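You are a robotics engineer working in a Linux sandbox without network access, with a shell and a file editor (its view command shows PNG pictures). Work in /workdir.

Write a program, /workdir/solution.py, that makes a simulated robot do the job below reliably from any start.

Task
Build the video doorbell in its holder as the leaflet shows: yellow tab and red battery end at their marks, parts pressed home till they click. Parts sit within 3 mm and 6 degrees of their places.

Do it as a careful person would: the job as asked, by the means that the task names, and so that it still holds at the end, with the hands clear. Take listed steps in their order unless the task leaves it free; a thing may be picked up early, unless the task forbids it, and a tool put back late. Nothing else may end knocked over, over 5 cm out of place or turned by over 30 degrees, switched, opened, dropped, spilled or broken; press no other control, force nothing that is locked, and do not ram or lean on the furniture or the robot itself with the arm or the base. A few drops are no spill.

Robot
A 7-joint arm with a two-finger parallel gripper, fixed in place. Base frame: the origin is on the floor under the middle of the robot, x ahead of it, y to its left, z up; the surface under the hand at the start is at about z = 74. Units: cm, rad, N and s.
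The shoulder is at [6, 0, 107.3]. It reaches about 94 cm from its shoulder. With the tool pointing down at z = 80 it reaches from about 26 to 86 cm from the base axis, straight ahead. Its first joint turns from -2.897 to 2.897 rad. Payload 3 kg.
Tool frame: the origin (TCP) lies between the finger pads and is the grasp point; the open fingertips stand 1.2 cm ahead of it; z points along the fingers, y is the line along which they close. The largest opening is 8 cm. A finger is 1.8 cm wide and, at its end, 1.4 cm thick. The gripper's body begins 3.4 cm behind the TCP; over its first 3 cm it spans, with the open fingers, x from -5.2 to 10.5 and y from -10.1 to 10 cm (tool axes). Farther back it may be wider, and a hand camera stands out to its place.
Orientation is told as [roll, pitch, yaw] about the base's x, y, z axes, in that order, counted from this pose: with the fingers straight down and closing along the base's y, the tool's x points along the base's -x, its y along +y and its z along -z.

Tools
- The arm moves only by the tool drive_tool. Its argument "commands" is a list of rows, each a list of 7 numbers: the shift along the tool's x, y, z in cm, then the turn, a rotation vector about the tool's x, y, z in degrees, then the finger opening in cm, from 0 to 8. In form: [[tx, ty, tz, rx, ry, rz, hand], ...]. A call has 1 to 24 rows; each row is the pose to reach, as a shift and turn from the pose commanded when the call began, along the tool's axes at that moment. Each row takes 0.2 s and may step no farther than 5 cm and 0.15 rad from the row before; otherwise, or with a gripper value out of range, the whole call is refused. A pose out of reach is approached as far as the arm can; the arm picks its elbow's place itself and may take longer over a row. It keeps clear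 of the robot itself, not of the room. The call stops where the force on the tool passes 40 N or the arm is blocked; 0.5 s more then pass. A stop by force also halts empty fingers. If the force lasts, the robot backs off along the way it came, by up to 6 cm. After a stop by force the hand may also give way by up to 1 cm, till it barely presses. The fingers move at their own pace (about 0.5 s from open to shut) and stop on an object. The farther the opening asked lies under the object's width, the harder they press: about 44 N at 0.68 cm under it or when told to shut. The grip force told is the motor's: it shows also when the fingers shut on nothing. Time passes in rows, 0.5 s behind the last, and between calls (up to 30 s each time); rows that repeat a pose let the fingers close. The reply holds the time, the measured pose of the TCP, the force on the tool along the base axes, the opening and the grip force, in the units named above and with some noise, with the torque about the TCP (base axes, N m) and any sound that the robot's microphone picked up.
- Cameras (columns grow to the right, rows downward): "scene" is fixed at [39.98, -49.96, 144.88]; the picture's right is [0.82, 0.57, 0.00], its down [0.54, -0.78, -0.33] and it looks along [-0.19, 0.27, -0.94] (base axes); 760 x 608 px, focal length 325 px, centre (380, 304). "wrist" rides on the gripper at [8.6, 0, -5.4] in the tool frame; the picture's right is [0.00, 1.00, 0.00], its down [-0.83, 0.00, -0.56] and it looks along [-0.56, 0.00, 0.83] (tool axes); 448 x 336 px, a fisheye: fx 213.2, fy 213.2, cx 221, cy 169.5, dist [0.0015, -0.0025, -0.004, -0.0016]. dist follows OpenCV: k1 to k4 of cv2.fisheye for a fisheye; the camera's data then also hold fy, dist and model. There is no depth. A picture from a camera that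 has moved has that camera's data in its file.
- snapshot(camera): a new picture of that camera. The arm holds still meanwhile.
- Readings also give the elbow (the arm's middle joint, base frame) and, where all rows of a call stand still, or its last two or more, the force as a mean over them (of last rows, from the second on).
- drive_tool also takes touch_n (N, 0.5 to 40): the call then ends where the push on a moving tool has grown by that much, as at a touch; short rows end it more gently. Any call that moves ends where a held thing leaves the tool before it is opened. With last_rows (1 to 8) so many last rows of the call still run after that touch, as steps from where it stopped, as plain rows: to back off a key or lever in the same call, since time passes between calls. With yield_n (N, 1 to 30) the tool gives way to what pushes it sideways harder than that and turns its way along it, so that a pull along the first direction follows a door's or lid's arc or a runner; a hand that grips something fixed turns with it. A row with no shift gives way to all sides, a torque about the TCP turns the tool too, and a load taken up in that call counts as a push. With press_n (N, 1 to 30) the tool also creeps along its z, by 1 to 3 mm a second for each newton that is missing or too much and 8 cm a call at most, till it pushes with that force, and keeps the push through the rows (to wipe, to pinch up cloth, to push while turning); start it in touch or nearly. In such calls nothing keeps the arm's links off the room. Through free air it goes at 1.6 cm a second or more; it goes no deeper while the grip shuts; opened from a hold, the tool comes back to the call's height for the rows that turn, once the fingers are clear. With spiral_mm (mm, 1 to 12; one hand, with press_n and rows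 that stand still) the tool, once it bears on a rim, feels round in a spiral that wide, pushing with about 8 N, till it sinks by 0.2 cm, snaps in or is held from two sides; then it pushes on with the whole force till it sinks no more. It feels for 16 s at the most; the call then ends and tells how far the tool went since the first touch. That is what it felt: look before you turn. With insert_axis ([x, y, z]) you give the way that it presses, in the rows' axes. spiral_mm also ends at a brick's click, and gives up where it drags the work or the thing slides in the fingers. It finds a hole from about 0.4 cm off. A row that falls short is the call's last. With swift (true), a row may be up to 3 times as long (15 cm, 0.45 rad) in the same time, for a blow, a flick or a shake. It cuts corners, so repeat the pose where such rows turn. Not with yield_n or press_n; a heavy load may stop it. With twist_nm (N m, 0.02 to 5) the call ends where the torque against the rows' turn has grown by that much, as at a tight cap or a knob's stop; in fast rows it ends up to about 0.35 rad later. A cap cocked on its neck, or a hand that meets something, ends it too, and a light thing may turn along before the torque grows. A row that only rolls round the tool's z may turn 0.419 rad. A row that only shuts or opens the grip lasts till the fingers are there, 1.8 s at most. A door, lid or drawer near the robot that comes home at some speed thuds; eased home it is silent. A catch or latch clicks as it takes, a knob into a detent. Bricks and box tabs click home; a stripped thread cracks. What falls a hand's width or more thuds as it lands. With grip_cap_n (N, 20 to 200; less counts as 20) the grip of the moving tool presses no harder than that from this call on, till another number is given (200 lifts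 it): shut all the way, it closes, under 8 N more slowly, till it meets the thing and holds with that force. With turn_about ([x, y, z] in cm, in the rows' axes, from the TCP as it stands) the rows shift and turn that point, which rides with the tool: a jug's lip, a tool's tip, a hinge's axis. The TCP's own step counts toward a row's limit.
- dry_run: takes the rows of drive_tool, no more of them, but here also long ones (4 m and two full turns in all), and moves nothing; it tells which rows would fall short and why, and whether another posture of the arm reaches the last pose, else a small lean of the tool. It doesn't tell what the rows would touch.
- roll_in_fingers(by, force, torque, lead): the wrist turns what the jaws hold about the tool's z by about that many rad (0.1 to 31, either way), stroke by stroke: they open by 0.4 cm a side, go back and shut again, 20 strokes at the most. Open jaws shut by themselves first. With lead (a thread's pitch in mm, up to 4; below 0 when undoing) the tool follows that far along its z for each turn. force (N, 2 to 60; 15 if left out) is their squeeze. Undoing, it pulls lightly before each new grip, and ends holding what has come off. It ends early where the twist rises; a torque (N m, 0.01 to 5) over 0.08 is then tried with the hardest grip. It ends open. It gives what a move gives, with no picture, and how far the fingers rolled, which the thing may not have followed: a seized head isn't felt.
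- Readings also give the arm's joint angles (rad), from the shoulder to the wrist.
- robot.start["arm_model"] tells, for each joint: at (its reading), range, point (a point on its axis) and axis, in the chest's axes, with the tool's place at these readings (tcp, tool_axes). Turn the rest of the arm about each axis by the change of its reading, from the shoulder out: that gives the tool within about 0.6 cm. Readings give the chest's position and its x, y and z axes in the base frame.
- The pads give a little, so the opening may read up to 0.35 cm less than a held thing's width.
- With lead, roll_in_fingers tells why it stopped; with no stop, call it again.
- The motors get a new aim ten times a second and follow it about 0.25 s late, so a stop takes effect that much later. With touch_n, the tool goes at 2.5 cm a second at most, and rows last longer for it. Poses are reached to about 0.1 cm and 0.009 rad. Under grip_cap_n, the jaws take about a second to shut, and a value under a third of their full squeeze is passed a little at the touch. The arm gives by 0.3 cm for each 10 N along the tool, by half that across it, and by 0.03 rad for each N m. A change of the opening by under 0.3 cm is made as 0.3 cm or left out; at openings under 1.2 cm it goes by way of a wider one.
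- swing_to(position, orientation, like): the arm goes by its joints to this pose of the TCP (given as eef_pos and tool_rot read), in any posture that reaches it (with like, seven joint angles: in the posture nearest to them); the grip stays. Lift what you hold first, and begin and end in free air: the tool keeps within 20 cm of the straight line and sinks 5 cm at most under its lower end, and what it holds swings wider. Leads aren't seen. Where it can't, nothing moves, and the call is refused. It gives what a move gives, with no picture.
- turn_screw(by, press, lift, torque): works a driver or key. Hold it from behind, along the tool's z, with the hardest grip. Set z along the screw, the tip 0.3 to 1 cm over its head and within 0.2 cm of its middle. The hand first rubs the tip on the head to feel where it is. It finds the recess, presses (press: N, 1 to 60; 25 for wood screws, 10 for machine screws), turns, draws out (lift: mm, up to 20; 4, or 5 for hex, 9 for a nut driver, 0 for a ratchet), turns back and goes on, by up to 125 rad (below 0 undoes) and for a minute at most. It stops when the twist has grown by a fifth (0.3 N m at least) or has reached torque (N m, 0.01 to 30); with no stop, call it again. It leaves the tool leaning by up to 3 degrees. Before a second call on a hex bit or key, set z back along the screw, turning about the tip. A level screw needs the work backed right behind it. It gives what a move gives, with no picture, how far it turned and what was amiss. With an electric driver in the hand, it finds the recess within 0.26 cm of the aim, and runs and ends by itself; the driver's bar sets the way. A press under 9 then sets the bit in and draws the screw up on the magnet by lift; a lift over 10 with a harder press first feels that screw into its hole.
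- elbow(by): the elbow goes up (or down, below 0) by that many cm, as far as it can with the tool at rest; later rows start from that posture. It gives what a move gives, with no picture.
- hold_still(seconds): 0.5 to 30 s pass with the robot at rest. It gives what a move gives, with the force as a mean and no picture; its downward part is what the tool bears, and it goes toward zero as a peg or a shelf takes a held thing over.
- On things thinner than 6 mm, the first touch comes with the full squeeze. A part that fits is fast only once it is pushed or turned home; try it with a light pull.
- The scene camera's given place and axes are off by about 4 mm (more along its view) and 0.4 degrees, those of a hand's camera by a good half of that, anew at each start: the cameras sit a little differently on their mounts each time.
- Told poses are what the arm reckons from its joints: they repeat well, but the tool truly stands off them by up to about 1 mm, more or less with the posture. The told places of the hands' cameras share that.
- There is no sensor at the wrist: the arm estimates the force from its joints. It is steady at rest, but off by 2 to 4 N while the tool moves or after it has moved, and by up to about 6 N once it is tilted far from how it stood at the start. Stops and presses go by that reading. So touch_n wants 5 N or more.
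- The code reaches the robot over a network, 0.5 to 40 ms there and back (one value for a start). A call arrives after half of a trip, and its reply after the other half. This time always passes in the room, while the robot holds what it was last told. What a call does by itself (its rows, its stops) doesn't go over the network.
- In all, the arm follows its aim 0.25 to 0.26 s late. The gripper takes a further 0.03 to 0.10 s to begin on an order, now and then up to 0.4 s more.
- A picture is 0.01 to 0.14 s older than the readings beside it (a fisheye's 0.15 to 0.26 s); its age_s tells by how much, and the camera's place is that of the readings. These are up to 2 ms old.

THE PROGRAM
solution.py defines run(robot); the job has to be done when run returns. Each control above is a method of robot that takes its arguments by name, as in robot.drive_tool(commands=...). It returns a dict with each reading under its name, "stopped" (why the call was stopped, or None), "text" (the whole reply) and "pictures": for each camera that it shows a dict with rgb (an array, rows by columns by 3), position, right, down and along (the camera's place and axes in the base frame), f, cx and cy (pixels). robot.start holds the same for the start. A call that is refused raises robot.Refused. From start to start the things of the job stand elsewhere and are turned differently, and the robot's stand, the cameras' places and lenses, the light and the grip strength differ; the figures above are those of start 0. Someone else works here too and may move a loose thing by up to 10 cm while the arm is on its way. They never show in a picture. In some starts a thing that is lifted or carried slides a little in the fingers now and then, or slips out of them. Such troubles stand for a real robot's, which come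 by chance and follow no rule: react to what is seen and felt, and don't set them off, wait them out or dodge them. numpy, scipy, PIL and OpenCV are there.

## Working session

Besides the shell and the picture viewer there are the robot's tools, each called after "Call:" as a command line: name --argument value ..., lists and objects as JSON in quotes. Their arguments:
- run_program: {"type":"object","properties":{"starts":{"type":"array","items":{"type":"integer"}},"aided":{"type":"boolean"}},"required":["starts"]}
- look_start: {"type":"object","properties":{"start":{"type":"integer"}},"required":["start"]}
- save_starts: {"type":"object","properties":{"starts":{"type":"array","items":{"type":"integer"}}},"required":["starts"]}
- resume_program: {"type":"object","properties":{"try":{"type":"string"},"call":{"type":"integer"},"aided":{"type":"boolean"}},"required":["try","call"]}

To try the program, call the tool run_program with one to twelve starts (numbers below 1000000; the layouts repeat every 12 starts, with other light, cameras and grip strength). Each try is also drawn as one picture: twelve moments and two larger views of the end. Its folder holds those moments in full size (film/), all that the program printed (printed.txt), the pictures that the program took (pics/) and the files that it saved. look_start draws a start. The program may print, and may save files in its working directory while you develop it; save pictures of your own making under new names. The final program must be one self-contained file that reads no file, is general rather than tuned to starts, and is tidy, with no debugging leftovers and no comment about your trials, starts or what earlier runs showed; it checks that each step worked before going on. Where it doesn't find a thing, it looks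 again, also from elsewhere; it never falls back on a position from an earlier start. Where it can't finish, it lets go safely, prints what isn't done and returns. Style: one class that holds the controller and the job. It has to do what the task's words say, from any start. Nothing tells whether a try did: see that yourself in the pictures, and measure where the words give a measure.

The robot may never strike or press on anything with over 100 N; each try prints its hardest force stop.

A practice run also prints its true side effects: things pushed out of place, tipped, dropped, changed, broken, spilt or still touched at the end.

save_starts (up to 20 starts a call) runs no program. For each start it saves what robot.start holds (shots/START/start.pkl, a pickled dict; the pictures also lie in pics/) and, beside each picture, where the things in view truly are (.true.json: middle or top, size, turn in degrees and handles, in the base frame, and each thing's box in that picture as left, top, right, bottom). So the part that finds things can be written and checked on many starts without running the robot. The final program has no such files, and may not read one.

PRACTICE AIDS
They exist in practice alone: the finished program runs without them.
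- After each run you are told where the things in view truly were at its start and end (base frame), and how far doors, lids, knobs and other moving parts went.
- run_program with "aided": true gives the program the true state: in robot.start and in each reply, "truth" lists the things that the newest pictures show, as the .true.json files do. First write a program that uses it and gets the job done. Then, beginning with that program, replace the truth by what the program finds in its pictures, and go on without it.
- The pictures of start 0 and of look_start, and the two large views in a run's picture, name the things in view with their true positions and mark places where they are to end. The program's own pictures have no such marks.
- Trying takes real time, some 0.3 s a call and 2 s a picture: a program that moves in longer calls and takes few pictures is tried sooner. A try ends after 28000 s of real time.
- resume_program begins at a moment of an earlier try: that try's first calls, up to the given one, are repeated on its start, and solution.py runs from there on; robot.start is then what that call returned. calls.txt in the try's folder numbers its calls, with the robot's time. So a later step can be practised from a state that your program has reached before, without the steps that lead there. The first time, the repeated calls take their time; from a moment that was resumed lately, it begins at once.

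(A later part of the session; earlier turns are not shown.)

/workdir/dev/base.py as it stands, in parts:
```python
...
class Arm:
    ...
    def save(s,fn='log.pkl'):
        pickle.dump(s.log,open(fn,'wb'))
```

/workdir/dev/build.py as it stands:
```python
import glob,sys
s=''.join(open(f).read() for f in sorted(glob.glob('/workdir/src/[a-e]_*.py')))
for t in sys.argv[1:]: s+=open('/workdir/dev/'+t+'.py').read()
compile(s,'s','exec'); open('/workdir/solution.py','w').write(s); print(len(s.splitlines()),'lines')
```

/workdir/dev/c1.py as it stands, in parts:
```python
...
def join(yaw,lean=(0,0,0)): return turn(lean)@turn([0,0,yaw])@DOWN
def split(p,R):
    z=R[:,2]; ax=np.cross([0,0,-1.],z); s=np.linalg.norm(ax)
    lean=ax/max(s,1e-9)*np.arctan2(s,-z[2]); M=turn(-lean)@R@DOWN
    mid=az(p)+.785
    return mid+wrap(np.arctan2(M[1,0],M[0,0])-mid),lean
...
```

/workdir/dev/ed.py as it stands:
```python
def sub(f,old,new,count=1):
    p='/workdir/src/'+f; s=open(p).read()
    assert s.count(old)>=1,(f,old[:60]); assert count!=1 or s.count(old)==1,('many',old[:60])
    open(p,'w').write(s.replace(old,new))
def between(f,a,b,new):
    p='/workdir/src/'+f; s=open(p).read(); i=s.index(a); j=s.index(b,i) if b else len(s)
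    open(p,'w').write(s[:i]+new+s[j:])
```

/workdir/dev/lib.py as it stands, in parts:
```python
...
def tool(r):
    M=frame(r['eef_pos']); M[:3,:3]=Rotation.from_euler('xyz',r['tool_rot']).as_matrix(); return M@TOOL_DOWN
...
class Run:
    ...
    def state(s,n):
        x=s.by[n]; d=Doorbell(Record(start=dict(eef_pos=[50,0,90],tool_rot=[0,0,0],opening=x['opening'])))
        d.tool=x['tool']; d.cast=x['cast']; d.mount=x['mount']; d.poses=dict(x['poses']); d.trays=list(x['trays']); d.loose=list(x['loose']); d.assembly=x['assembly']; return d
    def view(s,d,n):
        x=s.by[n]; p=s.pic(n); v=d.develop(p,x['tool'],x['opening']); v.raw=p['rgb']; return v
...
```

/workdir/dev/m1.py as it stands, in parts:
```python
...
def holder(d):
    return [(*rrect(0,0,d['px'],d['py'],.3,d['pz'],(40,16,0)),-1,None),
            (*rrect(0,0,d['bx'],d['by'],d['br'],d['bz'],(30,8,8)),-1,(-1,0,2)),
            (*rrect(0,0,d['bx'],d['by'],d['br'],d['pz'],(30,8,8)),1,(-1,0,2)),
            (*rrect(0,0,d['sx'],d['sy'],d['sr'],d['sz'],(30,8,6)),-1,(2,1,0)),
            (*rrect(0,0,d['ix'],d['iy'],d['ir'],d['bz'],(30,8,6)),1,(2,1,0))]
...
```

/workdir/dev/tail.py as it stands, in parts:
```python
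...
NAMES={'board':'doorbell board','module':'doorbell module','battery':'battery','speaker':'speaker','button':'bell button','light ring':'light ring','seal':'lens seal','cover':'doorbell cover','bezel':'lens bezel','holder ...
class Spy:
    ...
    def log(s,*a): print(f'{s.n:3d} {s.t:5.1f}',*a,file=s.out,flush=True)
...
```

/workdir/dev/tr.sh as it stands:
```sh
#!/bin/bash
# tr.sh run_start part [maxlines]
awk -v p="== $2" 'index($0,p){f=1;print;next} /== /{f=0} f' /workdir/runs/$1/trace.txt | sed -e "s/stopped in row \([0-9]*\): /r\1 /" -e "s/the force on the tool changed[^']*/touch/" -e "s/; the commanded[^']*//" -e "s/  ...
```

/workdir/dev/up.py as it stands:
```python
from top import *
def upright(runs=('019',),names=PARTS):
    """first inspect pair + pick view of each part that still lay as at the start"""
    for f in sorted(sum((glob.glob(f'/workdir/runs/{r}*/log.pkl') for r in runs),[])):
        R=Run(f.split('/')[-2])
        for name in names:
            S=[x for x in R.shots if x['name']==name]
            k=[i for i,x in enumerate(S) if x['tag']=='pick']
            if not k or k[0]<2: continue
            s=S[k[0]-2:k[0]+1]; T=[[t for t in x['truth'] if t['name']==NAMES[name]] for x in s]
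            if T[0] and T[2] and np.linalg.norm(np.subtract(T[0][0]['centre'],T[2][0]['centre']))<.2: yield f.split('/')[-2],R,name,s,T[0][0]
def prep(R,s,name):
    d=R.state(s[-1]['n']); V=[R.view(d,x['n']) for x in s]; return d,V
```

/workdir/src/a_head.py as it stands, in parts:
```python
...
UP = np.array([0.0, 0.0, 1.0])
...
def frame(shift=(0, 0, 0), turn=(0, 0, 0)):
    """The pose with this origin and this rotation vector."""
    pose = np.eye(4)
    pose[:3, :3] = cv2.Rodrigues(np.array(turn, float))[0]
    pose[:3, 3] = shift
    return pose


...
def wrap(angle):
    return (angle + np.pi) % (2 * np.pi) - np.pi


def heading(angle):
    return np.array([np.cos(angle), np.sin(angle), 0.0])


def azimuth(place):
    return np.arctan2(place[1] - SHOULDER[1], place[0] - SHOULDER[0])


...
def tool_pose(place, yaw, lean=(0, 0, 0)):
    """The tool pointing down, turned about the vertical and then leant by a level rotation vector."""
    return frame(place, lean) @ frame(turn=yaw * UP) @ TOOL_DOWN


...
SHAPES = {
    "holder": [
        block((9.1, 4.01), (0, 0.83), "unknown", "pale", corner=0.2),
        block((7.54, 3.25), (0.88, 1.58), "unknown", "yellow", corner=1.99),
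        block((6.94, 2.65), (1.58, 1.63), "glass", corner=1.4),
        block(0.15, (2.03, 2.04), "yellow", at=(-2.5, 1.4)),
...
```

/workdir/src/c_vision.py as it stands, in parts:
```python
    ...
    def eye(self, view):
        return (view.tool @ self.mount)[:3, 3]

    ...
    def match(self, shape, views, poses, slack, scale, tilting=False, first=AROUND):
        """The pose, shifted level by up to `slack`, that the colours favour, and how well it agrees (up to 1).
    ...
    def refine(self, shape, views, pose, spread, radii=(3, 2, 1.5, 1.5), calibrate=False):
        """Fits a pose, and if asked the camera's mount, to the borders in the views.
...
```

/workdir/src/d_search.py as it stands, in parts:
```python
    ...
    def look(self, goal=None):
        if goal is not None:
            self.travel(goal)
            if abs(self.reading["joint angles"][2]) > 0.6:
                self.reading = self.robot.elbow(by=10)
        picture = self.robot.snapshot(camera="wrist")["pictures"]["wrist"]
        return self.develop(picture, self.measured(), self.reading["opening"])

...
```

View /workdir/v/a.png

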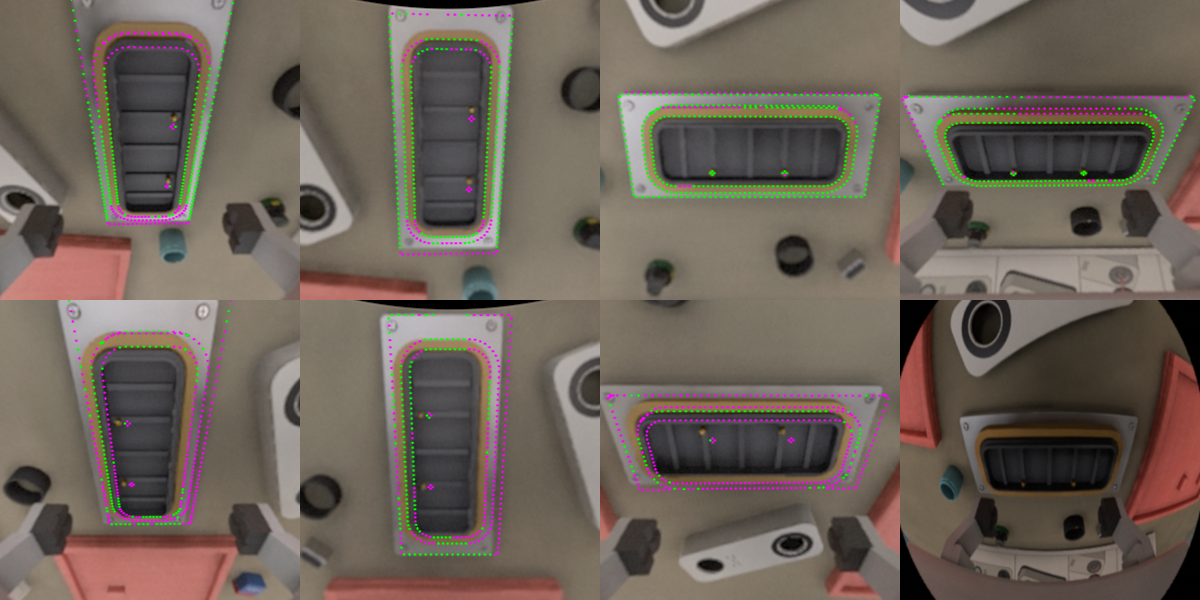

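```bash
cd /workdir/dev; export OMP_NUM_THREADS=1 OPENBLAS_NUM_THREADS=1
cat > u24.py <<'E'
from up import *
shape=SHAPES['holder']
for f in sorted(glob.glob('/workdir/runs/02[23]_start*/log.pkl'))[int(sys.argv[1])::2]:
    run=f.split('/')[-2]; R=Run(run); S=[x for x in R.shots if x['tag']=='calibrate']
    t=[t for t in S[2]['truth'] if t['name']==NAMES['holder']][0]; o=[]
    for mode in (0,1):
        d=R.state(S[0]['n']); V=[R.view(d,s['n']) for s in S]; holder=d.poses['holder'].copy(); m0=d.mount.copy()
        if mode:
            seen=np.array([d.match(shape,[v],[holder],2,8).pose[:2,3] for v in V])
            terms=np.vstack([np.c_[np.eye(2),-v.tool[:2,:2]] for v in V])
            place,shift=np.linalg.lstsq(terms,seen.ravel(),rcond=None)[0].reshape(2,2)
            res=np.abs(terms@np.r_[place,shift]-seen.ravel()).max()
            holder[:2,3]=place; d.mount=frame((*shift,0))@d.mount; o.append(f'shift {shift.round(2)} res {res:.2f}')
        h,s=d.refine(shape,V,holder,(1,1,.003,.003,.003,.1),(8,6,4,3,2,1.5,1.5) if not mode else (4,3,2,1.5,1.5),calibrate=True)
        each=[d.refine(shape,[v],h,np.full(6,1e-4),(2,))[1] for v in V]
        o.append(f'sup {s:.2f} min {min(each):.2f} err {(h[:2,3]-t["centre"][:2]).round(2)} mount {(d.mount-m0)[:3,3].round(2)}')
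    print(run,' | '.join(o))
E
python u24.py 0 > /tmp/a0 & python u24.py 1 > /tmp/a1; wait; sort /tmp/a0 /tmp/a1
```

```text
022_start60 sup 0.90 min 0.77 err [-0.02 -0.02] mount [-0.03 -0.09  0.58] | shift [ 0.22 -0.2 ] res 0.28 | sup 0.90 min 0.78 err [-0.02 -0.02] mount [-0.03 -0.1   0.58]
022_start61 sup 0.92 min 0.84 err [-0.02  0.02] mount [-0.14  0.13  0.06] | shift [-0.06  0.16] res 0.11 | sup 0.92 min 0.84 err [-0.02  0.02] mount [-0.14  0.13  0.06]
022_start62 sup 0.91 min 0.83 err [ 0.01 -0.01] mount [-0.48  0.1   0.24] | shift [-0.33  0.16] res 0.10 | sup 0.91 min 0.83 err [ 0.01 -0.01] mount [-0.49  0.11  0.24]
022_start63 sup 0.90 min 0.87 err [ 0.01 -0.04] mount [-0.41  0.11  0.2 ] | shift [-0.25  0.17] res 0.09 | sup 0.90 min 0.87 err [ 0.01 -0.04] mount [-0.41  0.12  0.2 ]
022_start64 sup 0.89 min 0.83 err [ 0.09 -0.02] mount [-0.15  0.07  0.19] | shift [-0.1   0.02] res 0.12 | sup 0.89 min 0.83 err [ 0.09 -0.02] mount [-0.15  0.07  0.19]
022_start65 sup 0.88 min 0.80 err [-0.1   0.01] mount [-0.22 -0.01 -0.06] | shift [-0.09  0.06] res 0.10 | sup 0.88 min 0.80 err [-0.1   0.01] mount [-0.22 -0.01 -0.06]
022_start66 sup 0.89 min 0.85 err [0.02 0.01] mount [ 0.42 -0.11 -0.25] | shift [ 0.3  -0.17] res 0.09 | sup 0.89 min 0.85 err [0.02 0.01] mount [ 0.42 -0.11 -0.25]
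022_start67 sup 0.90 min 0.83 err [ 0.   -0.01] mount [-0.23  0.01  0.26] | shift [-0.18 -0.02] res 0.14 | sup 0.90 min 0.83 err [ 0.   -0.01] mount [-0.23  0.01  0.26]
022_start68 sup 0.91 min 0.86 err [-0.02 -0.02] mount [-0.23  0.22  0.05] | shift [-0.09  0.4 ] res 0.14 | sup 0.91 min 0.86 err [-0.01 -0.02] mount [-0.23  0.23  0.05]
022_start69 sup 0.93 min 0.81 err [-0.03 -0.04] mount [-0.2   0.    0.02] | shift [-0.15 -0.02] res 0.09 | sup 0.93 min 0.81 err [-0.03 -0.04] mount [-0.2   0.    0.02]
022_start70 sup 0.94 min 0.91 err [0.03 0.03] mount [ 0.12  0.22 -0.2 ] | shift [0.19 0.26] res 0.11 | sup 0.94 min 0.91 err [0.03 0.03] mount [ 0.12  0.22 -0.2 ]
022_start71 sup 0.94 min 0.85 err [-0.01 -0.14] mount [ 0.15 -0.18 -0.25] | shift [ 0.1  -0.07] res 0.16 | sup 0.94 min 0.85 err [-0.01 -0.14] mount [ 0.15 -0.18 -0.25]
023_start63 sup 0.90 min 0.85 err [ 0.02 -0.03] mount [-0.41  0.19  0.22] | shift [-0.26  0.16] res 0.09 | sup 0.90 min 0.85 err [ 0.02 -0.03] mount [-0.41  0.19  0.22]
023_start72 sup 0.93 min 0.88 err [ 0.04 -0.05] mount [ 0.18  0.05 -0.11] | shift [ 0.15 -0.  ] res 0.09 | sup 0.93 min 0.87 err [ 0.04 -0.05] mount [ 0.18  0.05 -0.11]
023_start73 sup 0.91 min 0.85 err [-0.01  0.01] mount [-0.17  0.14  0.04] | shift [-0.13  0.19] res 0.06 | sup 0.91 min 0.86 err [-0.01  0.01] mount [-0.17  0.15  0.04]
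023_start74 sup 0.61 min 0.24 err [-0.35 -0.35] mount [ 0.06 -0.17 -0.02] | shift [-0.4   0.19] res 0.09 | sup 0.87 min 0.80 err [-0.06 -0.06] mount [-0.26  0.1  -0.04]
023_start76 sup 0.92 min 0.87 err [ 0.   -0.02] mount [-0.    0.16 -0.22] | shift [-0.18  0.25] res 0.20 | sup 0.92 min 0.87 err [ 0.   -0.02] mount [-0.    0.16 -0.22]
023_start77 sup 0.94 min 0.87 err [-0.01  0.04] mount [-0.    0.18 -0.05] | shift [-0.05  0.24] res 0.12 | sup 0.94 min 0.87 err [-0.01  0.04] mount [-0.    0.19 -0.05]
023_start78 sup 0.90 min 0.84 err [0.11 0.06] mount [-0.15 -0.01 -0.15] | shift [-0.16  0.13] res 0.13 | sup 0.89 min 0.84 err [0.11 0.06] mount [-0.16 -0.   -0.15]
023_start79 sup 0.91 min 0.81 err [-0.01 -0.02] mount [-0.1   0.05 -0.1 ] | shift [-0.1  -0.03] res 0.12 | sup 0.90 min 0.81 err [-0.01 -0.02] mount [-0.1   0.05 -0.1 ]
023_start80 sup 0.93 min 0.86 err [0.03 0.06] mount [-0.08 -0.   -0.1 ] | shift [-0.04 -0.04] res 0.12 | sup 0.92 min 0.86 err [0.03 0.06] mount [-0.08 -0.   -0.1 ]
023_start81 sup 0.89 min 0.83 err [-0.04 -0.06] mount [-0.25 -0.12  0.2 ] | shift [-0.14 -0.06] res 0.07 | sup 0.89 min 0.83 err [-0.04 -0.06] mount [-0.25 -0.13  0.2 ]
023_start82 sup 0.91 min 0.85 err [ 0.02 -0.02] mount [-0.29  0.07 -0.  ] | shift [-0.37 -0.1 ] res 0.08 | sup 0.91 min 0.85 err [ 0.02 -0.02] mount [-0.29  0.07 -0.  ]
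023_start83 sup 0.93 min 0.87 err [-0.05 -0.03] mount [ 0.03  0.19 -0.05] | shift [-0.08  0.28] res 0.09 | sup 0.93 min 0.88 err [-0.05 -0.03] mount [ 0.03  0.2  -0.05]
```

```bash
cd /workdir/dev; export OMP_NUM_THREADS=1 OPENBLAS_NUM_THREADS=1
python - <<'E'
from ed import *
between('d_search.py','    def calibrate(self):','    def take_stock','''    def circle_holder(self, extra):
        """Views of the holder from all four sides, taken `extra` cm higher than usual."""
        holder = self.poses["holder"]
        outward = azimuth(holder[:3, 3])
        outward += wrap(2 * (np.arctan2(holder[1, 1], holder[0, 1]) - outward)) / 2
        stands = ((-1, 8, 0), (-1, 15, 3), (0, 15, 2), (0, 7, 0), (1, 8, 0), (1, 15, 3), (2, 9, 0))
        views = []
        for quarter, height, ahead in stands:
            yaw = outward + quarter * np.pi / 2
            views.append(self.look(tool_pose(holder[:3, 3] + (height + extra) * UP + ahead * heading(yaw), yaw)))
        return views

    def calibrate(self):
        """Measures the holder's exact pose together with the camera's true place on the hand."""
        shape, holder = SHAPES["holder"], self.poses["holder"].copy()
        for extra in (0, 1.5, 3):
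            views = self.circle_holder(extra)
            seen = np.concatenate([self.match(shape, [view], [holder], 2, 8).pose[:2, 3] for view in views])
            terms = np.vstack([np.c_[np.eye(2), -view.tool[:2, :2]] for view in views])
            holder[:2, 3], shift = np.linalg.lstsq(terms, seen, rcond=None)[0].reshape(2, 2)
            self.mount = frame((*shift, 0)) @ self.mount
            holder, support = self.refine(shape, views, holder, (1, 1, 0.003, 0.003, 0.003, 0.1),
                                          (6, 4, 3, 2, 1.5, 1.5), calibrate=True)
            if support > 0.75:
                break
        if support < 0.5:
            raise RuntimeError("the holder could not be measured")
        pins = self.match(shape[-2:], views, [holder, holder @ frame(turn=np.pi * UP)], 0, 20)
        self.poses["holder"] = self.poses["shell"] = pins.pose

''')
E
python sm.py 023; for s in 72 77; do ./tr.sh 023_start$s button 6; done; grep -B6 -A6 "the force on the tool passed\|40 N\|blocked" ../runs/023_start74/trace.txt | cut -c1-200 | head -30
```

```text
023_start63 631.0s boa:D mod:Dp bat:nDp spe:wnD but:Dp lig:D sea:D cov:Dp bez:Dp
023_start72 545.6s boa:D mod:Dp bat:Ds spe:nD but:D!moved Dp lig:D sea:D cov:Dp bez:Dp
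023_start73 458.4s boa:D mod:Dp bat:Dp spe:D but:Dp lig:D sea:D cov:Dp bez:Dp
023_start74 1918.5s boa:n!moved nDs mod:Ds bat:D!moved D(0.56)!slid D!moved Ds spe:nDss!home DR2!sit Wn!slip <90>nDssR2!sit WDDsR2!sit WDDss!home DR2 but:D!moved Ds lig:Ds sea:??D!slip ?D!close D cov:D!moved Dss!home D!moved D(0.16)!slid D!moved D(0.18)!slid D!moved D(0.20)!slid D!moved D(0.17)!slid !slip D!moved Dss!home D!moved 
023_start76 713.6s boa:nD mod:wnD(0.73)sp bat:D(0.33)!slid Dp spe:Ds but:Dp lig:nD(0.47)!slid D sea:D!slip D cov:Dp bez:Dp
023_start77 499.8s boa:nD mod:Dp bat:Dsp spe:Ds but:D!moved D lig:D sea:D cov:Dp bez:Dp
023_start78 498.9s boa:nD mod:Dp bat:Dsp spe:D but:nD(0.78)p lig:D sea:D cov:Dp bez:Dp
023_start79 431.9s boa:D mod:Dp bat:Ds spe:Ds but:Dp lig:D sea:D cov:Dp bez:Dp
023_start80 441.2s boa:D mod:Dp bat:Dp spe:D but:Dp lig:D sea:D cov:Dp bez:Dp
023_start81 508.9s boa:D mod:Dp bat:nDp spe:D(0.67)!slid D but:Dp lig:D sea:D cov:Dp bez:Dp
023_start82 525.8s boa:D mod:Dp bat:nDp spe:nD but:Dp lig:D sea:D cov:Dp bez:Dp
023_start83 545.8s boa:D mod:Dp bat:Dsp spe:nD but:Dp lig:wD sea:D cov:Dp bez:Dp
163 324.1 == button
167 327.8 inspect [ 33.2 -57.9] score 1.76 level False z 0.34 tilt 23 [err 0.0 -0.1 -0.1 y0 true tilt 28]
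169 334.8 pick direct True cost 0.6 lean 23 pitch 0 strain 0.0 room 0.48 kind 0 [err 0.0 -0.1 -0.1 y0 true tilt 28] o 3.14
169 334.8 !! pick the button is not where it was
179 347.6 inspect [ 33.2 -57.7] score 2.10 level True z -0.00 tilt 0 [err -0.0 -0.0 0.0 y0 true tilt 0]
186 357.9 pick direct True cost 0.0 lean 0 pitch 0 strain 0.0 room 0.58 kind 0 [err -0.0 -0.0 0.0 y0 true tilt 0] o 2.05
162 297.5 == button
166 301.4 inspect [46.7 -4.2] score 1.98 level True z 0.01 tilt 0 [err -0.1 -0.0 0.1 y0 true tilt 0]
168 304.3 pick direct True cost 0.0 lean 0 pitch 0 strain 0.0 room 0.58 kind 0 [err -0.1 -0.0 0.1 y0 true tilt 0] o 3.19
168 304.3 !! pick the button is not where it was
178 315.0 inspect [46.6 -4.2] score 2.06 level True z 0.03 tilt 0 [err 0.0 0.1 0.1 y0 true tilt 0]
185 325.4 pick direct True cost 0.0 lean 0 pitch 0 strain 0.0 room 0.58 kind 0 [err 0.0 0.1 0.1 y0 true tilt 0] o 2.06
626 1443.0  insert True
633 1453.2  review [true 4.3 0.1 z1.7 y-15 t0] ['agree 0.42 0.08 0.05 0.01 |-1.4 -2.9 0.1']
633 1453.2 == seal
637 1456.6  inspect [75.3 -8.5] score 1.55 level True z 0.09 tilt 0 [err -0.3 -0.3 0.1 y0 true tilt 0]
639 1460.8   rival score 1.55 level True tilt 0
641 1466.8    call pick {'touch_n': 7} ['stopped in row 7: the force on the tool changed by as much as was asked; the commanded pos'] F [-0.  0.  5.] z 2.50 o 1.41 
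642 1467.7    call pick {'grip_cap_n': 20} ['stopped in row 1: the force on the tool passed its limit at 40 N (the readings are from af'] F [ 2.  0. -0.] z 2.51 o 0.62 
644 1469.3  pick direct True cost 1.0 lean 0 pitch 0 strain 0.0 room 0.20 kind 0 [err -0.3 -0.3 0.1 y0 true tilt 0] o 0.0
644 1469.3 !! pick the seal slipped out of the fingers
650 1475.6  inspect [ 75.3 -10. ] score 1.51 level True z 0.10 tilt 0 [err -0.4 -0.3 0.1 y0 true tilt 0]
652 1482.0   rival score 1.43 level True tilt 0
654 1488.9    call pick {'touch_n': 7} ['stopped in row 7: the force on the tool changed by as much as was asked; the commanded pos'] F [-4.  0.  9.] z 2.46 o 1.60 
655 1491.6  pick direct True cost 1.0 lean 0 pitch 0 strain 0.0 room 0.20 kind 0 [err -0.4 -0.3 0.1 y0 true tilt 0] o 0.0
```

```bash
cd /workdir/dev; export OMP_NUM_THREADS=1 OPENBLAS_NUM_THREADS=1
python - <<'E'
from up import *
R=Run('023_start74'); S=[i for i,x in enumerate(R.shots) if x['tag']=='has_slid' and x['name']=='cover']
ims=[]
for i in S[:3]:
    a,b=R.shots[i-1],R.shots[i]; print(a['n'],b['n'],a['tool'][:3,3],a['opening'],b['opening'])
    ims.append(np.vstack([gam(R.pic(x['n'])['rgb'],.7) for x in (a,b)]))
Image.fromarray(np.hstack(ims)).save('/workdir/v/a.png'); R.pc(736,742)
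E
```

```text
699 702 [ 53.82 -12.85  76.21] 4.92 4.92
738 741 [44.4  -9.29 76.25] 4.93 4.87
779 782 [46.31 -0.19 76.23] 4.93 4.89
736 pick 7 {'touch_n': 7} t 1645.5 [44.41 -9.3   2.23] F [ 2. -0.  0.] o 6.0 g 0.1  
737 pick 7 {'grip_cap_n': 45} t 1647.6 [44.4  -9.29  2.25] F [ 2. -0.  0.] o 4.93 g 39.2  
739 pick 5 {} t 1649.6 [44.4  -9.27  7.68] F [ 2.  0. -0.] o 4.87 g 39.0  
740 insert 11 {} t 1652.3 [ 65.48 -12.39   7.98] F [ 2. -1.  0.] o 4.87 g 38.7  
742 put_down 11 {} t 1655.3 [44.7  -9.01  7.91] F [ 2.  0. -0.] o 4.87 g 39.0  
```

View /workdir/v/a.png

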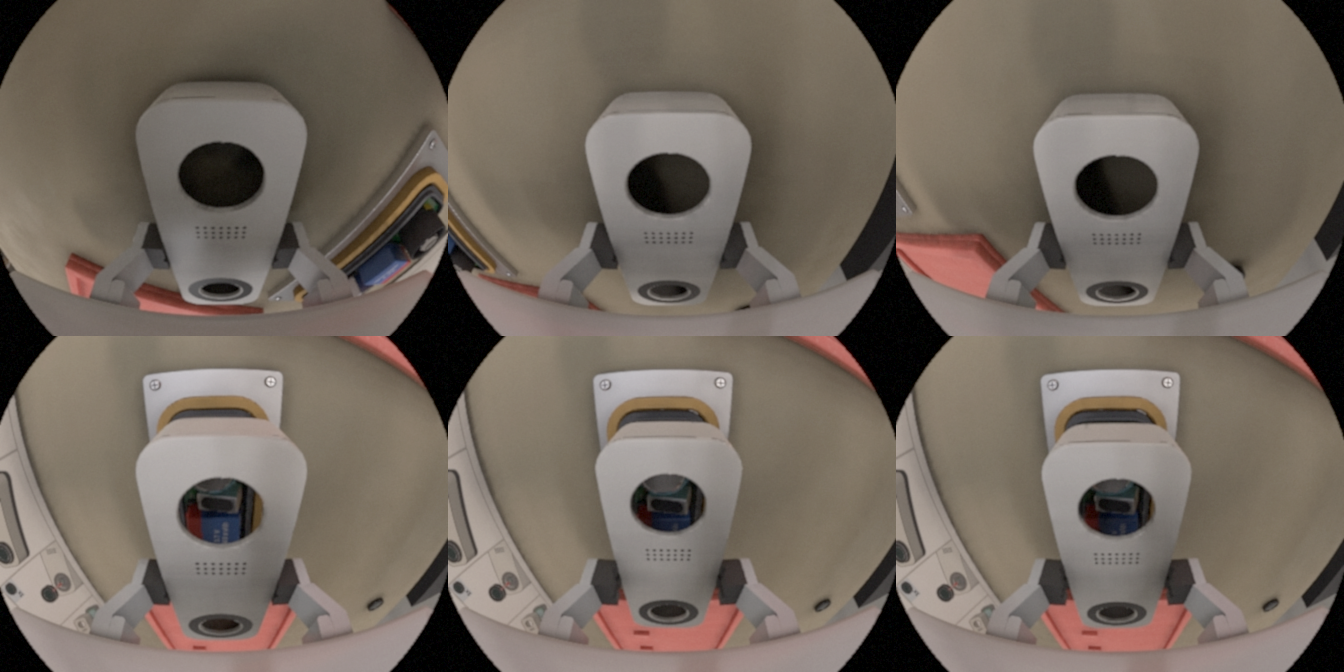

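```bash
cd /workdir/dev; export OMP_NUM_THREADS=1 OPENBLAS_NUM_THREADS=1
python - <<'E'
from up import *
for run in ['023_start74','023_start73','023_start72']:
  R=Run(run); C={n:r for n,_,_,_,r in R.calls}
  for x in R.shots:
    if x['name']=='cover' and x['tag']=='pick' and x['opening']<5.2:
        t=[t for t in x['truth'] if t['name']==NAMES['cover']][0]
        P=frame(t['centre'],np.radians(t['yaw'])*UP); L=np.linalg.inv(P)@x['tool']
        print(run,x['n'],L[:3,3].round(2),'yaw %.1f'%np.degrees(np.arctan2(L[1,0],L[0,0])),x['opening'],[(C[k]['opening'],C[k]['grasp_force']) for k in (x['n']-1,x['n']+1,x['n']+2) if k in C],t['size'])
E
```

```text
023_start74 699 [-0.05  0.    1.01] yaw 0.2 4.92 [(4.92, 38.7), (4.92, 39.3), (4.92, 39.0)] [13.6, 5.0, 2.4]
023_start74 738 [ 0.3  -0.04  1.05] yaw -0.2 4.93 [(4.93, 39.2), (4.87, 39.0), (4.87, 38.7)] [13.6, 5.0, 2.4]
023_start74 779 [ 0.4  -0.01  1.03] yaw -0.1 4.93 [(4.93, 39.1), (4.89, 37.6), (4.89, 37.8)] [13.6, 5.0, 2.4]
023_start74 806 [ 0.31 -0.09  1.01] yaw -0.0 4.92 [(4.92, 38.4), (4.91, 38.5), (4.91, 38.8)] [13.6, 5.0, 2.4]
023_start74 833 [ 0.38 -0.05  0.99] yaw 0.1 4.92 [(4.92, 38.9), (4.85, 36.5), (4.85, 35.5)] [13.6, 5.0, 2.4]
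023_start74 857 [ 0.25 -0.34  0.99] yaw -0.3 4.96 [(4.96, 39.0), (4.96, 39.0), (4.95, 38.9)] [13.6, 5.0, 2.4]
023_start73 226 [-0.    0.02  0.98] yaw -0.0 4.93 [(4.93, 37.3), (4.93, 36.9), (4.93, 37.2)] [13.6, 5.0, 2.4]
023_start72 258 [ 0.06 -0.05  0.99] yaw 179.7 4.93 [(4.93, 43.0), (4.93, 42.5), (4.93, 42.7)] [13.6, 5.0, 2.4]
```

```bash
cd /workdir/dev; python build.py tail
```

```text
1435 lines
```

Call:
run_program --starts '[74,84,85,87,88,89,90,91,92,93,94,95]' --aided true

```text
start 74: the program ran to its end; ended at 696 s after 416 calls; force stops 0; side effects: none; picture: runs/024_start74/film.png
truly, at the start (base frame, cm): doorbell board middle [60.7, 27.6, 74.7], turned 6.0 degrees; speaker middle [76.4, -3.0, 74.8], turned -131.0 degrees; light ring middle [68.4, -24.9, 75.2], turned 160.0 degrees; lens seal middle [75.5, -8.2, 74.8], turned -121.0 degrees; doorbell module middle [77.7, -20.0, 75.0], turned -105.0 degrees; battery middle [51.8, 10.4, 74.8], turned -19.0 degrees; bell button middle [57.8, -41.7, 75.7], turned 152.0 degrees; doorbell cover middle [54.1, -12.7, 75.2], turned 113.0 degrees; lens bezel middle [38.6, 9.7, 74.5], turned -150.0 degrees; doorbell shell middle [65.8, -12.0, 75.4], turned -90.0 degrees; kit tray middle [65.8, 12.5, 74.8], turned -90.0 degrees; leaflet middle [91.8, -8.3, 87.3], turned -90.0 degrees
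truly, at the end (base frame, cm): light ring middle [65.9, -16.3, 76.9], turned -108.0 degrees; bell button middle [65.8, -16.2, 77.3], turned -76.0 degrees; doorbell cover middle [65.8, -12.0, 76.9], turned -90.0 degrees; lens bezel middle [65.9, -7.8, 78.4], turned -96.0 degrees; doorbell shell middle [65.8, -12.0, 75.4], turned -90.0 degrees; leaflet middle [91.8, -8.3, 87.3], turned -90.0 degrees; kit tray middle [65.8, 12.5, 74.8], turned -90.0 degrees; kit tray middle [52.5, -36.1, 74.8], turned -98.0 degrees
Setback: the board slipped out of the fingers.
Setback: the board slipped out of the fingers.
Setback: the speaker slipped out of the fingers.
Setback: the button slipped out of the fingers.
The doorbell is built.

start 84: the program ran to its end; ended at 482 s after 282 calls; force stops 0; side effects: none; picture: runs/024_start84/film.png
truly, at the start (base frame, cm): doorbell board middle [67.6, -28.6, 76.4], turned 134.0 degrees; speaker middle [55.1, -41.5, 75.6], turned -153.0 degrees; light ring middle [9.6, -70.4, 76.0], turned -91.0 degrees; lens seal middle [35.7, -39.2, 74.8], turned 79.0 degrees; doorbell module middle [26.6, -37.8, 75.0], turned 155.0 degrees; battery middle [27.2, -30.5, 74.8], turned 112.0 degrees; bell button middle [33.2, -57.6, 75.3], turned -71.0 degrees; doorbell cover middle [17.6, -63.1, 76.0], turned -137.0 degrees; lens bezel middle [68.3, -39.5, 74.5], turned -95.0 degrees; doorbell shell middle [38.0, -47.9, 75.4], turned -135.0 degrees; kit tray middle [14.2, -61.5, 74.8], turned -134.0 degrees; kit tray middle [55.4, -30.6, 74.8], turned -135.0 degrees
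truly, at the end (base frame, cm): light ring middle [35.1, -51.0, 76.9], turned 31.0 degrees; bell button middle [35.1, -50.9, 77.3], turned 88.0 degrees; doorbell cover middle [38.1, -47.9, 76.9], turned -135.0 degrees; lens bezel middle [41.0, -44.9, 78.4], turned -43.0 degrees; doorbell shell middle [38.1, -47.9, 75.4], turned -135.0 degrees; leaflet middle [55.0, -69.4, 87.3], turned -125.0 degrees; kit tray middle [55.3, -30.7, 74.8], turned -135.0 degrees; kit tray middle [14.2, -61.5, 74.8], turned -134.0 degrees
The doorbell is built.

start 85: the program ran to its end; ended at 516 s after 301 calls; force stops 0; side effects: none; picture: runs/024_start85/film.png
truly, at the start (base frame, cm): doorbell board middle [61.0, 21.8, 75.5], turned 67.0 degrees; speaker middle [59.7, 31.2, 75.6], turned -26.0 degrees; light ring middle [75.7, -21.5, 75.2], turned -11.0 degrees; lens seal middle [57.7, -30.6, 75.6], turned 38.0 degrees; doorbell module middle [48.3, -0.7, 75.0], turned 48.0 degrees; battery middle [42.2, 27.5, 74.8], turned -134.0 degrees; bell button middle [39.5, -6.3, 74.9], turned 95.0 degrees; doorbell cover middle [64.4, -25.3, 76.0], turned -93.0 degrees; lens bezel middle [63.0, 14.9, 75.3], turned -104.0 degrees; doorbell shell middle [60.8, -2.0, 75.4], turned -90.0 degrees; kit tray middle [60.8, -26.5, 74.8], turned -90.0 degrees; kit tray middle [62.0, 22.3, 74.8], turned -89.0 degrees
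truly, at the end (base frame, cm): light ring middle [60.8, -6.1, 76.9], turned 65.0 degrees; bell button middle [60.8, -6.2, 77.3], turned 165.0 degrees; doorbell cover middle [60.8, -2.0, 76.9], turned -90.0 degrees; lens bezel middle [60.8, 2.2, 78.4], turned -48.0 degrees; doorbell shell middle [60.8, -2.0, 75.4], turned -90.0 degrees; kit tray middle [62.0, 22.3, 74.8], turned -89.0 degrees; leaflet middle [85.7, 9.5, 87.3], turned -88.0 degrees; kit tray middle [60.8, -26.5, 74.8], turned -90.0 degrees
Setback: the speaker slipped out of the fingers.
The doorbell is built.

start 87: the program ran to its end; ended at 674 s after 374 calls; force stops 0; side effects: none; picture: runs/024_start87/film.png
truly, at the start (base frame, cm): doorbell board middle [19.9, 70.0, 76.0], turned -141.0 degrees; speaker middle [38.7, 76.5, 74.8], turned 131.0 degrees; light ring middle [68.2, 20.6, 76.0], turned -154.0 degrees; lens seal middle [43.2, 35.9, 74.8], turned 38.0 degrees; doorbell module middle [37.2, 41.5, 75.0], turned 139.0 degrees; battery middle [55.9, 60.8, 74.8], turned -66.0 degrees; bell button middle [33.9, 44.8, 74.9], turned -133.0 degrees; doorbell cover middle [68.5, 32.6, 76.0], turned -68.0 degrees; lens bezel middle [17.3, 40.0, 74.5], turned -162.0 degrees
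truly, at the end (base frame, cm): light ring middle [47.5, 45.7, 76.9], turned -64.0 degrees; bell button middle [47.4, 45.7, 77.3], turned -73.0 degrees; doorbell cover middle [44.4, 48.7, 76.9], turned -45.0 degrees; lens bezel middle [41.4, 51.7, 78.4], turned -117.0 degrees; doorbell shell middle [44.4, 48.7, 75.4], turned -45.0 degrees; leaflet middle [69.9, 65.9, 87.3], turned -46.0 degrees; kit tray middle [27.2, 65.9, 74.8], turned -45.0 degrees; kit tray middle [65.8, 30.0, 74.8], turned -65.0 degrees
Setback: the fingers did not close on the seal as planned.
The doorbell is built.

start 88: the program ran to its end; ended at 630 s after 352 calls; force stops 0; side effects: none; picture: runs/024_start88/film.png
truly, at the start (base frame, cm): doorbell board middle [72.8, 50.5, 76.4], turned 174.0 degrees; speaker middle [62.2, 18.7, 74.8], turned -48.0 degrees; light ring middle [84.7, -17.1, 75.2], turned -129.0 degrees; lens seal middle [47.7, -20.3, 74.8], turned -66.0 degrees; doorbell module middle [82.8, 13.4, 75.0], turned 44.0 degrees; battery middle [65.0, 34.9, 75.6], turned -96.0 degrees; bell button middle [79.6, 18.0, 74.9], turned 9.0 degrees; doorbell cover middle [74.2, -11.8, 76.0], turned -93.0 degrees; lens bezel middle [60.3, 23.6, 74.5], turned 168.0 degrees; kit tray middle [70.5, -13.0, 74.8], turned -90.0 degrees; doorbell shell middle [70.8, 13.0, 75.4], turned -90.0 degrees
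truly, at the end (base frame, cm): light ring middle [70.9, 8.8, 76.9], turned -60.0 degrees; bell button middle [70.9, 8.8, 77.3], turned 60.0 degrees; doorbell cover middle [70.8, 13.0, 76.9], turned -90.0 degrees; lens bezel middle [70.8, 17.2, 78.4], turned -147.0 degrees; doorbell shell middle [70.8, 13.0, 75.4], turned -90.0 degrees; leaflet middle [99.2, 10.2, 87.3], turned -87.0 degrees; kit tray middle [70.5, -13.0, 74.8], turned -90.0 degrees; kit tray middle [64.6, 40.7, 74.8], turned -89.0 degrees
Setback: the board slipped out of the fingers.
Setback: the battery slid in the fingers.
The doorbell is built.

start 89: the program ran to its end; ended at 563 s after 340 calls; force stops 0; side effects: none; picture: runs/024_start89/film.png
truly, at the start (base frame, cm): doorbell board middle [68.5, 9.5, 76.4], turned -96.0 degrees; speaker middle [45.7, 25.9, 74.8], turned 47.0 degrees; light ring middle [36.0, -31.0, 75.2], turned 8.0 degrees; lens seal middle [42.8, -26.4, 74.8], turned 163.0 degrees; doorbell module middle [48.3, -10.1, 75.0], turned 129.0 degrees; battery middle [59.7, 30.6, 75.6], turned 6.0 degrees; bell button middle [46.7, -4.2, 74.9], turned -20.0 degrees; doorbell cover middle [65.4, -31.8, 76.0], turned -95.0 degrees; lens bezel middle [60.0, 21.6, 75.3], turned 5.0 degrees; kit tray middle [61.8, -32.9, 74.8], turned -92.0 degrees; doorbell shell middle [60.8, -7.0, 75.4], turned -90.0 degrees
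truly, at the end (base frame, cm): light ring middle [60.8, -11.3, 76.9], turned 121.0 degrees; bell button middle [60.7, -11.2, 77.3], turned 46.0 degrees; doorbell cover middle [60.8, -7.0, 76.9], turned -90.0 degrees; lens bezel middle [60.8, -2.8, 78.4], turned 70.0 degrees; doorbell shell middle [60.8, -7.0, 75.4], turned -90.0 degrees; leaflet middle [85.6, -1.1, 87.3], turned -86.0 degrees; kit tray middle [61.9, 20.9, 74.8], turned -95.0 degrees; kit tray middle [61.8, -32.9, 74.8], turned -92.0 degrees
Setback: the battery slid in the fingers.
Setback: the speaker slipped out of the fingers.
Setback: the cover slipped out of the fingers.
The doorbell is built.

start 90: the program ran to its end; ended at 487 s after 281 calls; force stops 0; side effects: none; picture: runs/024_start90/film.png
truly, at the start (base frame, cm): doorbell board middle [49.6, 53.0, 75.2], turned -13.0 degrees; speaker middle [22.1, 47.5, 74.8], turned 33.0 degrees; light ring middle [64.9, 3.6, 75.2], turned 142.0 degrees; lens seal middle [61.4, 49.0, 74.8], turned -149.0 degrees; doorbell module middle [34.3, 63.2, 75.8], turned 162.0 degrees; battery middle [21.1, 70.1, 75.6], turned 67.0 degrees; bell button middle [74.5, 25.4, 75.7], turned 150.0 degrees; doorbell cover middle [63.7, 23.0, 76.0], turned 120.0 degrees; lens bezel middle [40.7, 35.7, 74.5], turned 140.0 degrees; doorbell shell middle [47.9, 45.1, 75.4], turned -45.0 degrees; kit tray middle [27.4, 66.2, 74.8], turned -43.0 degrees
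truly, at the end (base frame, cm): light ring middle [50.9, 42.1, 76.9], turned -109.0 degrees; bell button middle [51.0, 42.1, 77.3], turned -86.0 degrees; doorbell cover middle [47.9, 45.1, 76.9], turned -45.0 degrees; lens bezel middle [45.0, 48.1, 78.4], turned -140.0 degrees; doorbell shell middle [47.9, 45.1, 75.4], turned -45.0 degrees; leaflet middle [62.3, 68.4, 87.3], turned -48.0 degrees; kit tray middle [27.4, 66.2, 74.8], turned -43.0 degrees; kit tray middle [63.6, 27.5, 74.8], turned -48.0 degrees
The doorbell is built.

start 91: the program ran to its end; ended at 503 s after 300 calls; force stops 0; side effects: none; picture: runs/024_start91/film.png
truly, at the start (base frame, cm): doorbell board middle [21.7, 48.4, 76.4], turned 81.0 degrees; speaker middle [49.7, 57.4, 74.8], turned 119.0 degrees; light ring middle [76.5, 20.6, 76.0], turned 91.0 degrees; lens seal middle [36.5, 34.5, 74.8], turned -52.0 degrees; doorbell module middle [53.6, 51.1, 75.0], turned 57.0 degrees; battery middle [11.3, 65.4, 74.8], turned 116.0 degrees; bell button middle [40.8, 39.7, 74.9], turned -153.0 degrees; doorbell cover middle [61.3, 18.6, 76.0], turned 156.0 degrees; lens bezel middle [41.2, 66.3, 74.5], turned 179.0 degrees; doorbell shell middle [47.9, 45.1, 75.4], turned -45.0 degrees; kit tray middle [67.0, 22.7, 74.8], turned -15.0 degrees
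truly, at the end (base frame, cm): light ring middle [50.9, 42.1, 76.9], turned 168.0 degrees; bell button middle [50.9, 42.2, 77.3], turned -97.0 degrees; doorbell cover middle [47.9, 45.1, 76.9], turned -45.0 degrees; lens bezel middle [44.9, 48.1, 78.4], turned -92.0 degrees; doorbell shell middle [47.9, 45.1, 75.4], turned -45.0 degrees; leaflet middle [64.4, 68.5, 87.3], turned -44.0 degrees; kit tray middle [27.5, 56.8, 74.8], turned -49.0 degrees; kit tray middle [67.0, 22.7, 74.8], turned -15.0 degrees
Setback: the light ring slipped out of the fingers.
Setback: the bezel slipped out of the fingers.
The doorbell is built.

start 92: the program ran to its end; ended at 440 s after 266 calls; force stops 0; side effects: none; picture: runs/024_start92/film.png
truly, at the start (base frame, cm): doorbell board middle [59.4, 23.9, 76.0], turned -9.0 degrees; speaker middle [49.5, 12.6, 74.8], turned 143.0 degrees; light ring middle [47.4, -3.9, 75.2], turned 117.0 degrees; lens seal middle [58.2, -45.3, 74.8], turned -140.0 degrees; doorbell module middle [68.9, 2.4, 75.0], turned 146.0 degrees; battery middle [66.9, 16.5, 75.6], turned -102.0 degrees; bell button middle [50.0, 1.3, 74.9], turned 150.0 degrees; doorbell cover middle [58.4, -25.4, 76.0], turned 154.0 degrees; lens bezel middle [48.7, 7.1, 74.5], turned -21.0 degrees; kit tray middle [64.2, 25.8, 74.8], turned -93.0 degrees; doorbell shell middle [60.8, -2.0, 75.4], turned -90.0 degrees
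truly, at the end (base frame, cm): light ring middle [60.7, -6.2, 76.9], turned -162.0 degrees; bell button middle [60.7, -6.2, 77.3], turned -146.0 degrees; doorbell cover middle [60.8, -2.0, 76.9], turned -90.0 degrees; lens bezel middle [60.8, 2.2, 78.4], turned 47.0 degrees; doorbell shell middle [60.8, -2.0, 75.4], turned -90.0 degrees; leaflet middle [86.3, -11.0, 87.3], turned -86.0 degrees; kit tray middle [59.9, -25.4, 74.8], turned -90.0 degrees; kit tray middle [64.2, 25.8, 74.8], turned -93.0 degrees
The doorbell is built.

start 93: the program ran to its end; ended at 503 s after 291 calls; force stops 0; side effects: none; picture: runs/024_start93/film.png
truly, at the start (base frame, cm): doorbell board middle [54.9, 21.2, 76.4], turned -142.0 degrees; speaker middle [66.9, 34.5, 75.6], turned 118.0 degrees; light ring middle [82.7, -19.3, 75.2], turned -83.0 degrees; lens seal middle [51.0, -6.7, 74.8], turned 133.0 degrees; doorbell module middle [49.8, 11.8, 75.0], turned -129.0 degrees; battery middle [63.3, 40.2, 75.6], turned -43.0 degrees; bell button middle [59.5, -7.3, 75.3], turned -70.0 degrees; doorbell cover middle [54.6, -25.2, 76.0], turned -38.0 degrees; lens bezel middle [72.0, 8.6, 74.5], turned -177.0 degrees; kit tray middle [63.1, 30.9, 74.8], turned -104.0 degrees
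truly, at the end (base frame, cm): light ring middle [60.7, -1.3, 76.9], turned -8.0 degrees; bell button middle [60.7, -1.3, 77.3], turned -70.0 degrees; doorbell cover middle [60.8, 2.9, 76.9], turned -90.0 degrees; lens bezel middle [60.8, 7.1, 78.4], turned -117.0 degrees; doorbell shell middle [60.8, 2.9, 75.4], turned -90.0 degrees; kit tray middle [63.1, 30.9, 74.8], turned -104.0 degrees; leaflet middle [88.4, 13.7, 87.3], turned -91.0 degrees; kit tray middle [57.2, -24.3, 74.8], turned -71.0 degrees
Setback: the button is not where it was.
The doorbell is built.

start 94: the program ran to its end; ended at 546 s after 320 calls; force stops 0; side effects: none; picture: runs/024_start94/film.png
truly, at the start (base frame, cm): doorbell board middle [18.4, 55.1, 75.6], turned 160.0 degrees; speaker middle [39.2, 51.1, 74.8], turned 170.0 degrees; light ring middle [37.8, 41.8, 75.2], turned -76.0 degrees; lens seal middle [46.8, 32.0, 74.8], turned -21.0 degrees; doorbell module middle [51.7, 61.2, 75.0], turned 158.0 degrees; battery middle [24.7, 82.9, 74.8], turned 83.0 degrees; bell button middle [54.9, 47.1, 74.9], turned -171.0 degrees; doorbell cover middle [69.9, 32.9, 76.0], turned -48.0 degrees; lens bezel middle [31.2, 52.8, 75.3], turned -8.0 degrees; doorbell shell middle [47.9, 45.1, 75.4], turned -45.0 degrees
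truly, at the end (base frame, cm): light ring middle [50.9, 42.2, 76.9], turned -2.0 degrees; bell button middle [51.0, 42.2, 77.3], turned -103.0 degrees; doorbell cover middle [47.9, 45.1, 76.9], turned -45.0 degrees; lens bezel middle [45.0, 48.1, 78.4], turned 75.0 degrees; doorbell shell middle [47.9, 45.1, 75.4], turned -45.0 degrees; kit tray middle [30.6, 62.4, 74.8], turned -45.0 degrees; leaflet middle [72.8, 59.6, 87.3], turned -47.0 degrees; kit tray middle [68.2, 29.5, 74.8], turned -45.0 degrees
The doorbell is built.

start 95: the program ran to its end; ended at 551 s after 331 calls; force stops 0; side effects: none; picture: runs/024_start95/film.png
truly, at the start (base frame, cm): doorbell board middle [46.2, 33.8, 74.7], turned 129.0 degrees; speaker middle [62.9, 47.4, 74.8], turned 158.0 degrees; light ring middle [75.6, 27.0, 75.2], turned -69.0 degrees; lens seal middle [64.6, 41.4, 74.8], turned -33.0 degrees; doorbell module middle [55.3, 52.1, 75.0], turned -166.0 degrees; battery middle [33.7, 50.3, 75.6], turned -55.0 degrees; bell button middle [56.1, 28.1, 74.9], turned -119.0 degrees; doorbell cover middle [70.4, 20.6, 76.0], turned 157.0 degrees; lens bezel middle [14.3, 49.6, 74.5], turned 59.0 degrees; kit tray middle [66.8, 19.3, 74.8], turned -43.0 degrees
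truly, at the end (base frame, cm): light ring middle [54.4, 38.6, 76.9], turned 15.0 degrees; bell button middle [54.4, 38.6, 77.3], turned -118.0 degrees; doorbell cover middle [51.4, 41.6, 76.9], turned -45.0 degrees; lens bezel middle [48.5, 44.5, 78.4], turned 105.0 degrees; doorbell shell middle [51.4, 41.6, 75.4], turned -45.0 degrees; kit tray middle [34.2, 59.0, 74.8], turned -45.0 degrees; leaflet middle [72.7, 59.0, 87.3], turned -42.0 degrees; kit tray middle [66.8, 19.3, 74.8], turned -43.0 degrees
The doorbell is built.
```

```bash
cd /workdir/dev; export OMP_NUM_THREADS=1 OPENBLAS_NUM_THREADS=1; python sm.py 024; cp -r ../src /workdir/dev/src_024; python build.py tail stress
```

```text
024_start74 695.6s boa:nD!slip D!slip WDD mod:Dp bat:Dp spe:n!slip D(0.74) but:wD!slip D(0.75)p lig:D sea:D cov:Dp bez:Dp
024_start84 482.4s boa:D mod:Dp bat:Dp spe:nD but:D lig:D sea:D cov:Dp bez:Dp
024_start85 516.2s boa:D mod:Dp bat:Dpp spe:nD!slip D but:Dp lig:D sea:D cov:Dp bez:Dp
024_start87 674.2s boa:?nD mod:Dp bat:nDp spe:wnDs but:Dp lig:D sea:D!close D cov:Dp bez:Dp
024_start88 630.3s boa:?#n!slip nD mod:nDp bat:D(0.31)!slid Dp spe:D but:Dp lig:nD sea:D cov:Dp bez:Dp
024_start89 563.3s boa:nD mod:Dp bat:?D(0.58)!slid Dsp spe:D!slip D but:Dp lig:D sea:D cov:D!slip Dp bez:Dp
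024_start90 487.3s boa:nD mod:Dp bat:Ds spe:Ds but:Dp lig:D sea:D cov:Dp bez:Dp
024_start91 503.4s boa:D mod:Dp bat:Dp spe:Ds but:D(0.76)p lig:D!slip D sea:D cov:Dp bez:D!slip Dp
024_start92 439.6s boa:D mod:Dp bat:D(0.82)sp spe:D but:Dp lig:D sea:D cov:Dp bez:Dp
024_start93 503.3s boa:D mod:Dp bat:nDp spe:D but:D!moved Ds lig:Ds sea:D cov:Dp bez:Dp
024_start94 546.4s boa:nD mod:Dp bat:nDp spe:nD but:D(0.86)p lig:D sea:D cov:Dp bez:Dp
024_start95 551.2s boa:D mod:Dp bat:Dp spe:nD but:Dp lig:D sea:nD cov:Dp bez:wDp
1454 lines
```

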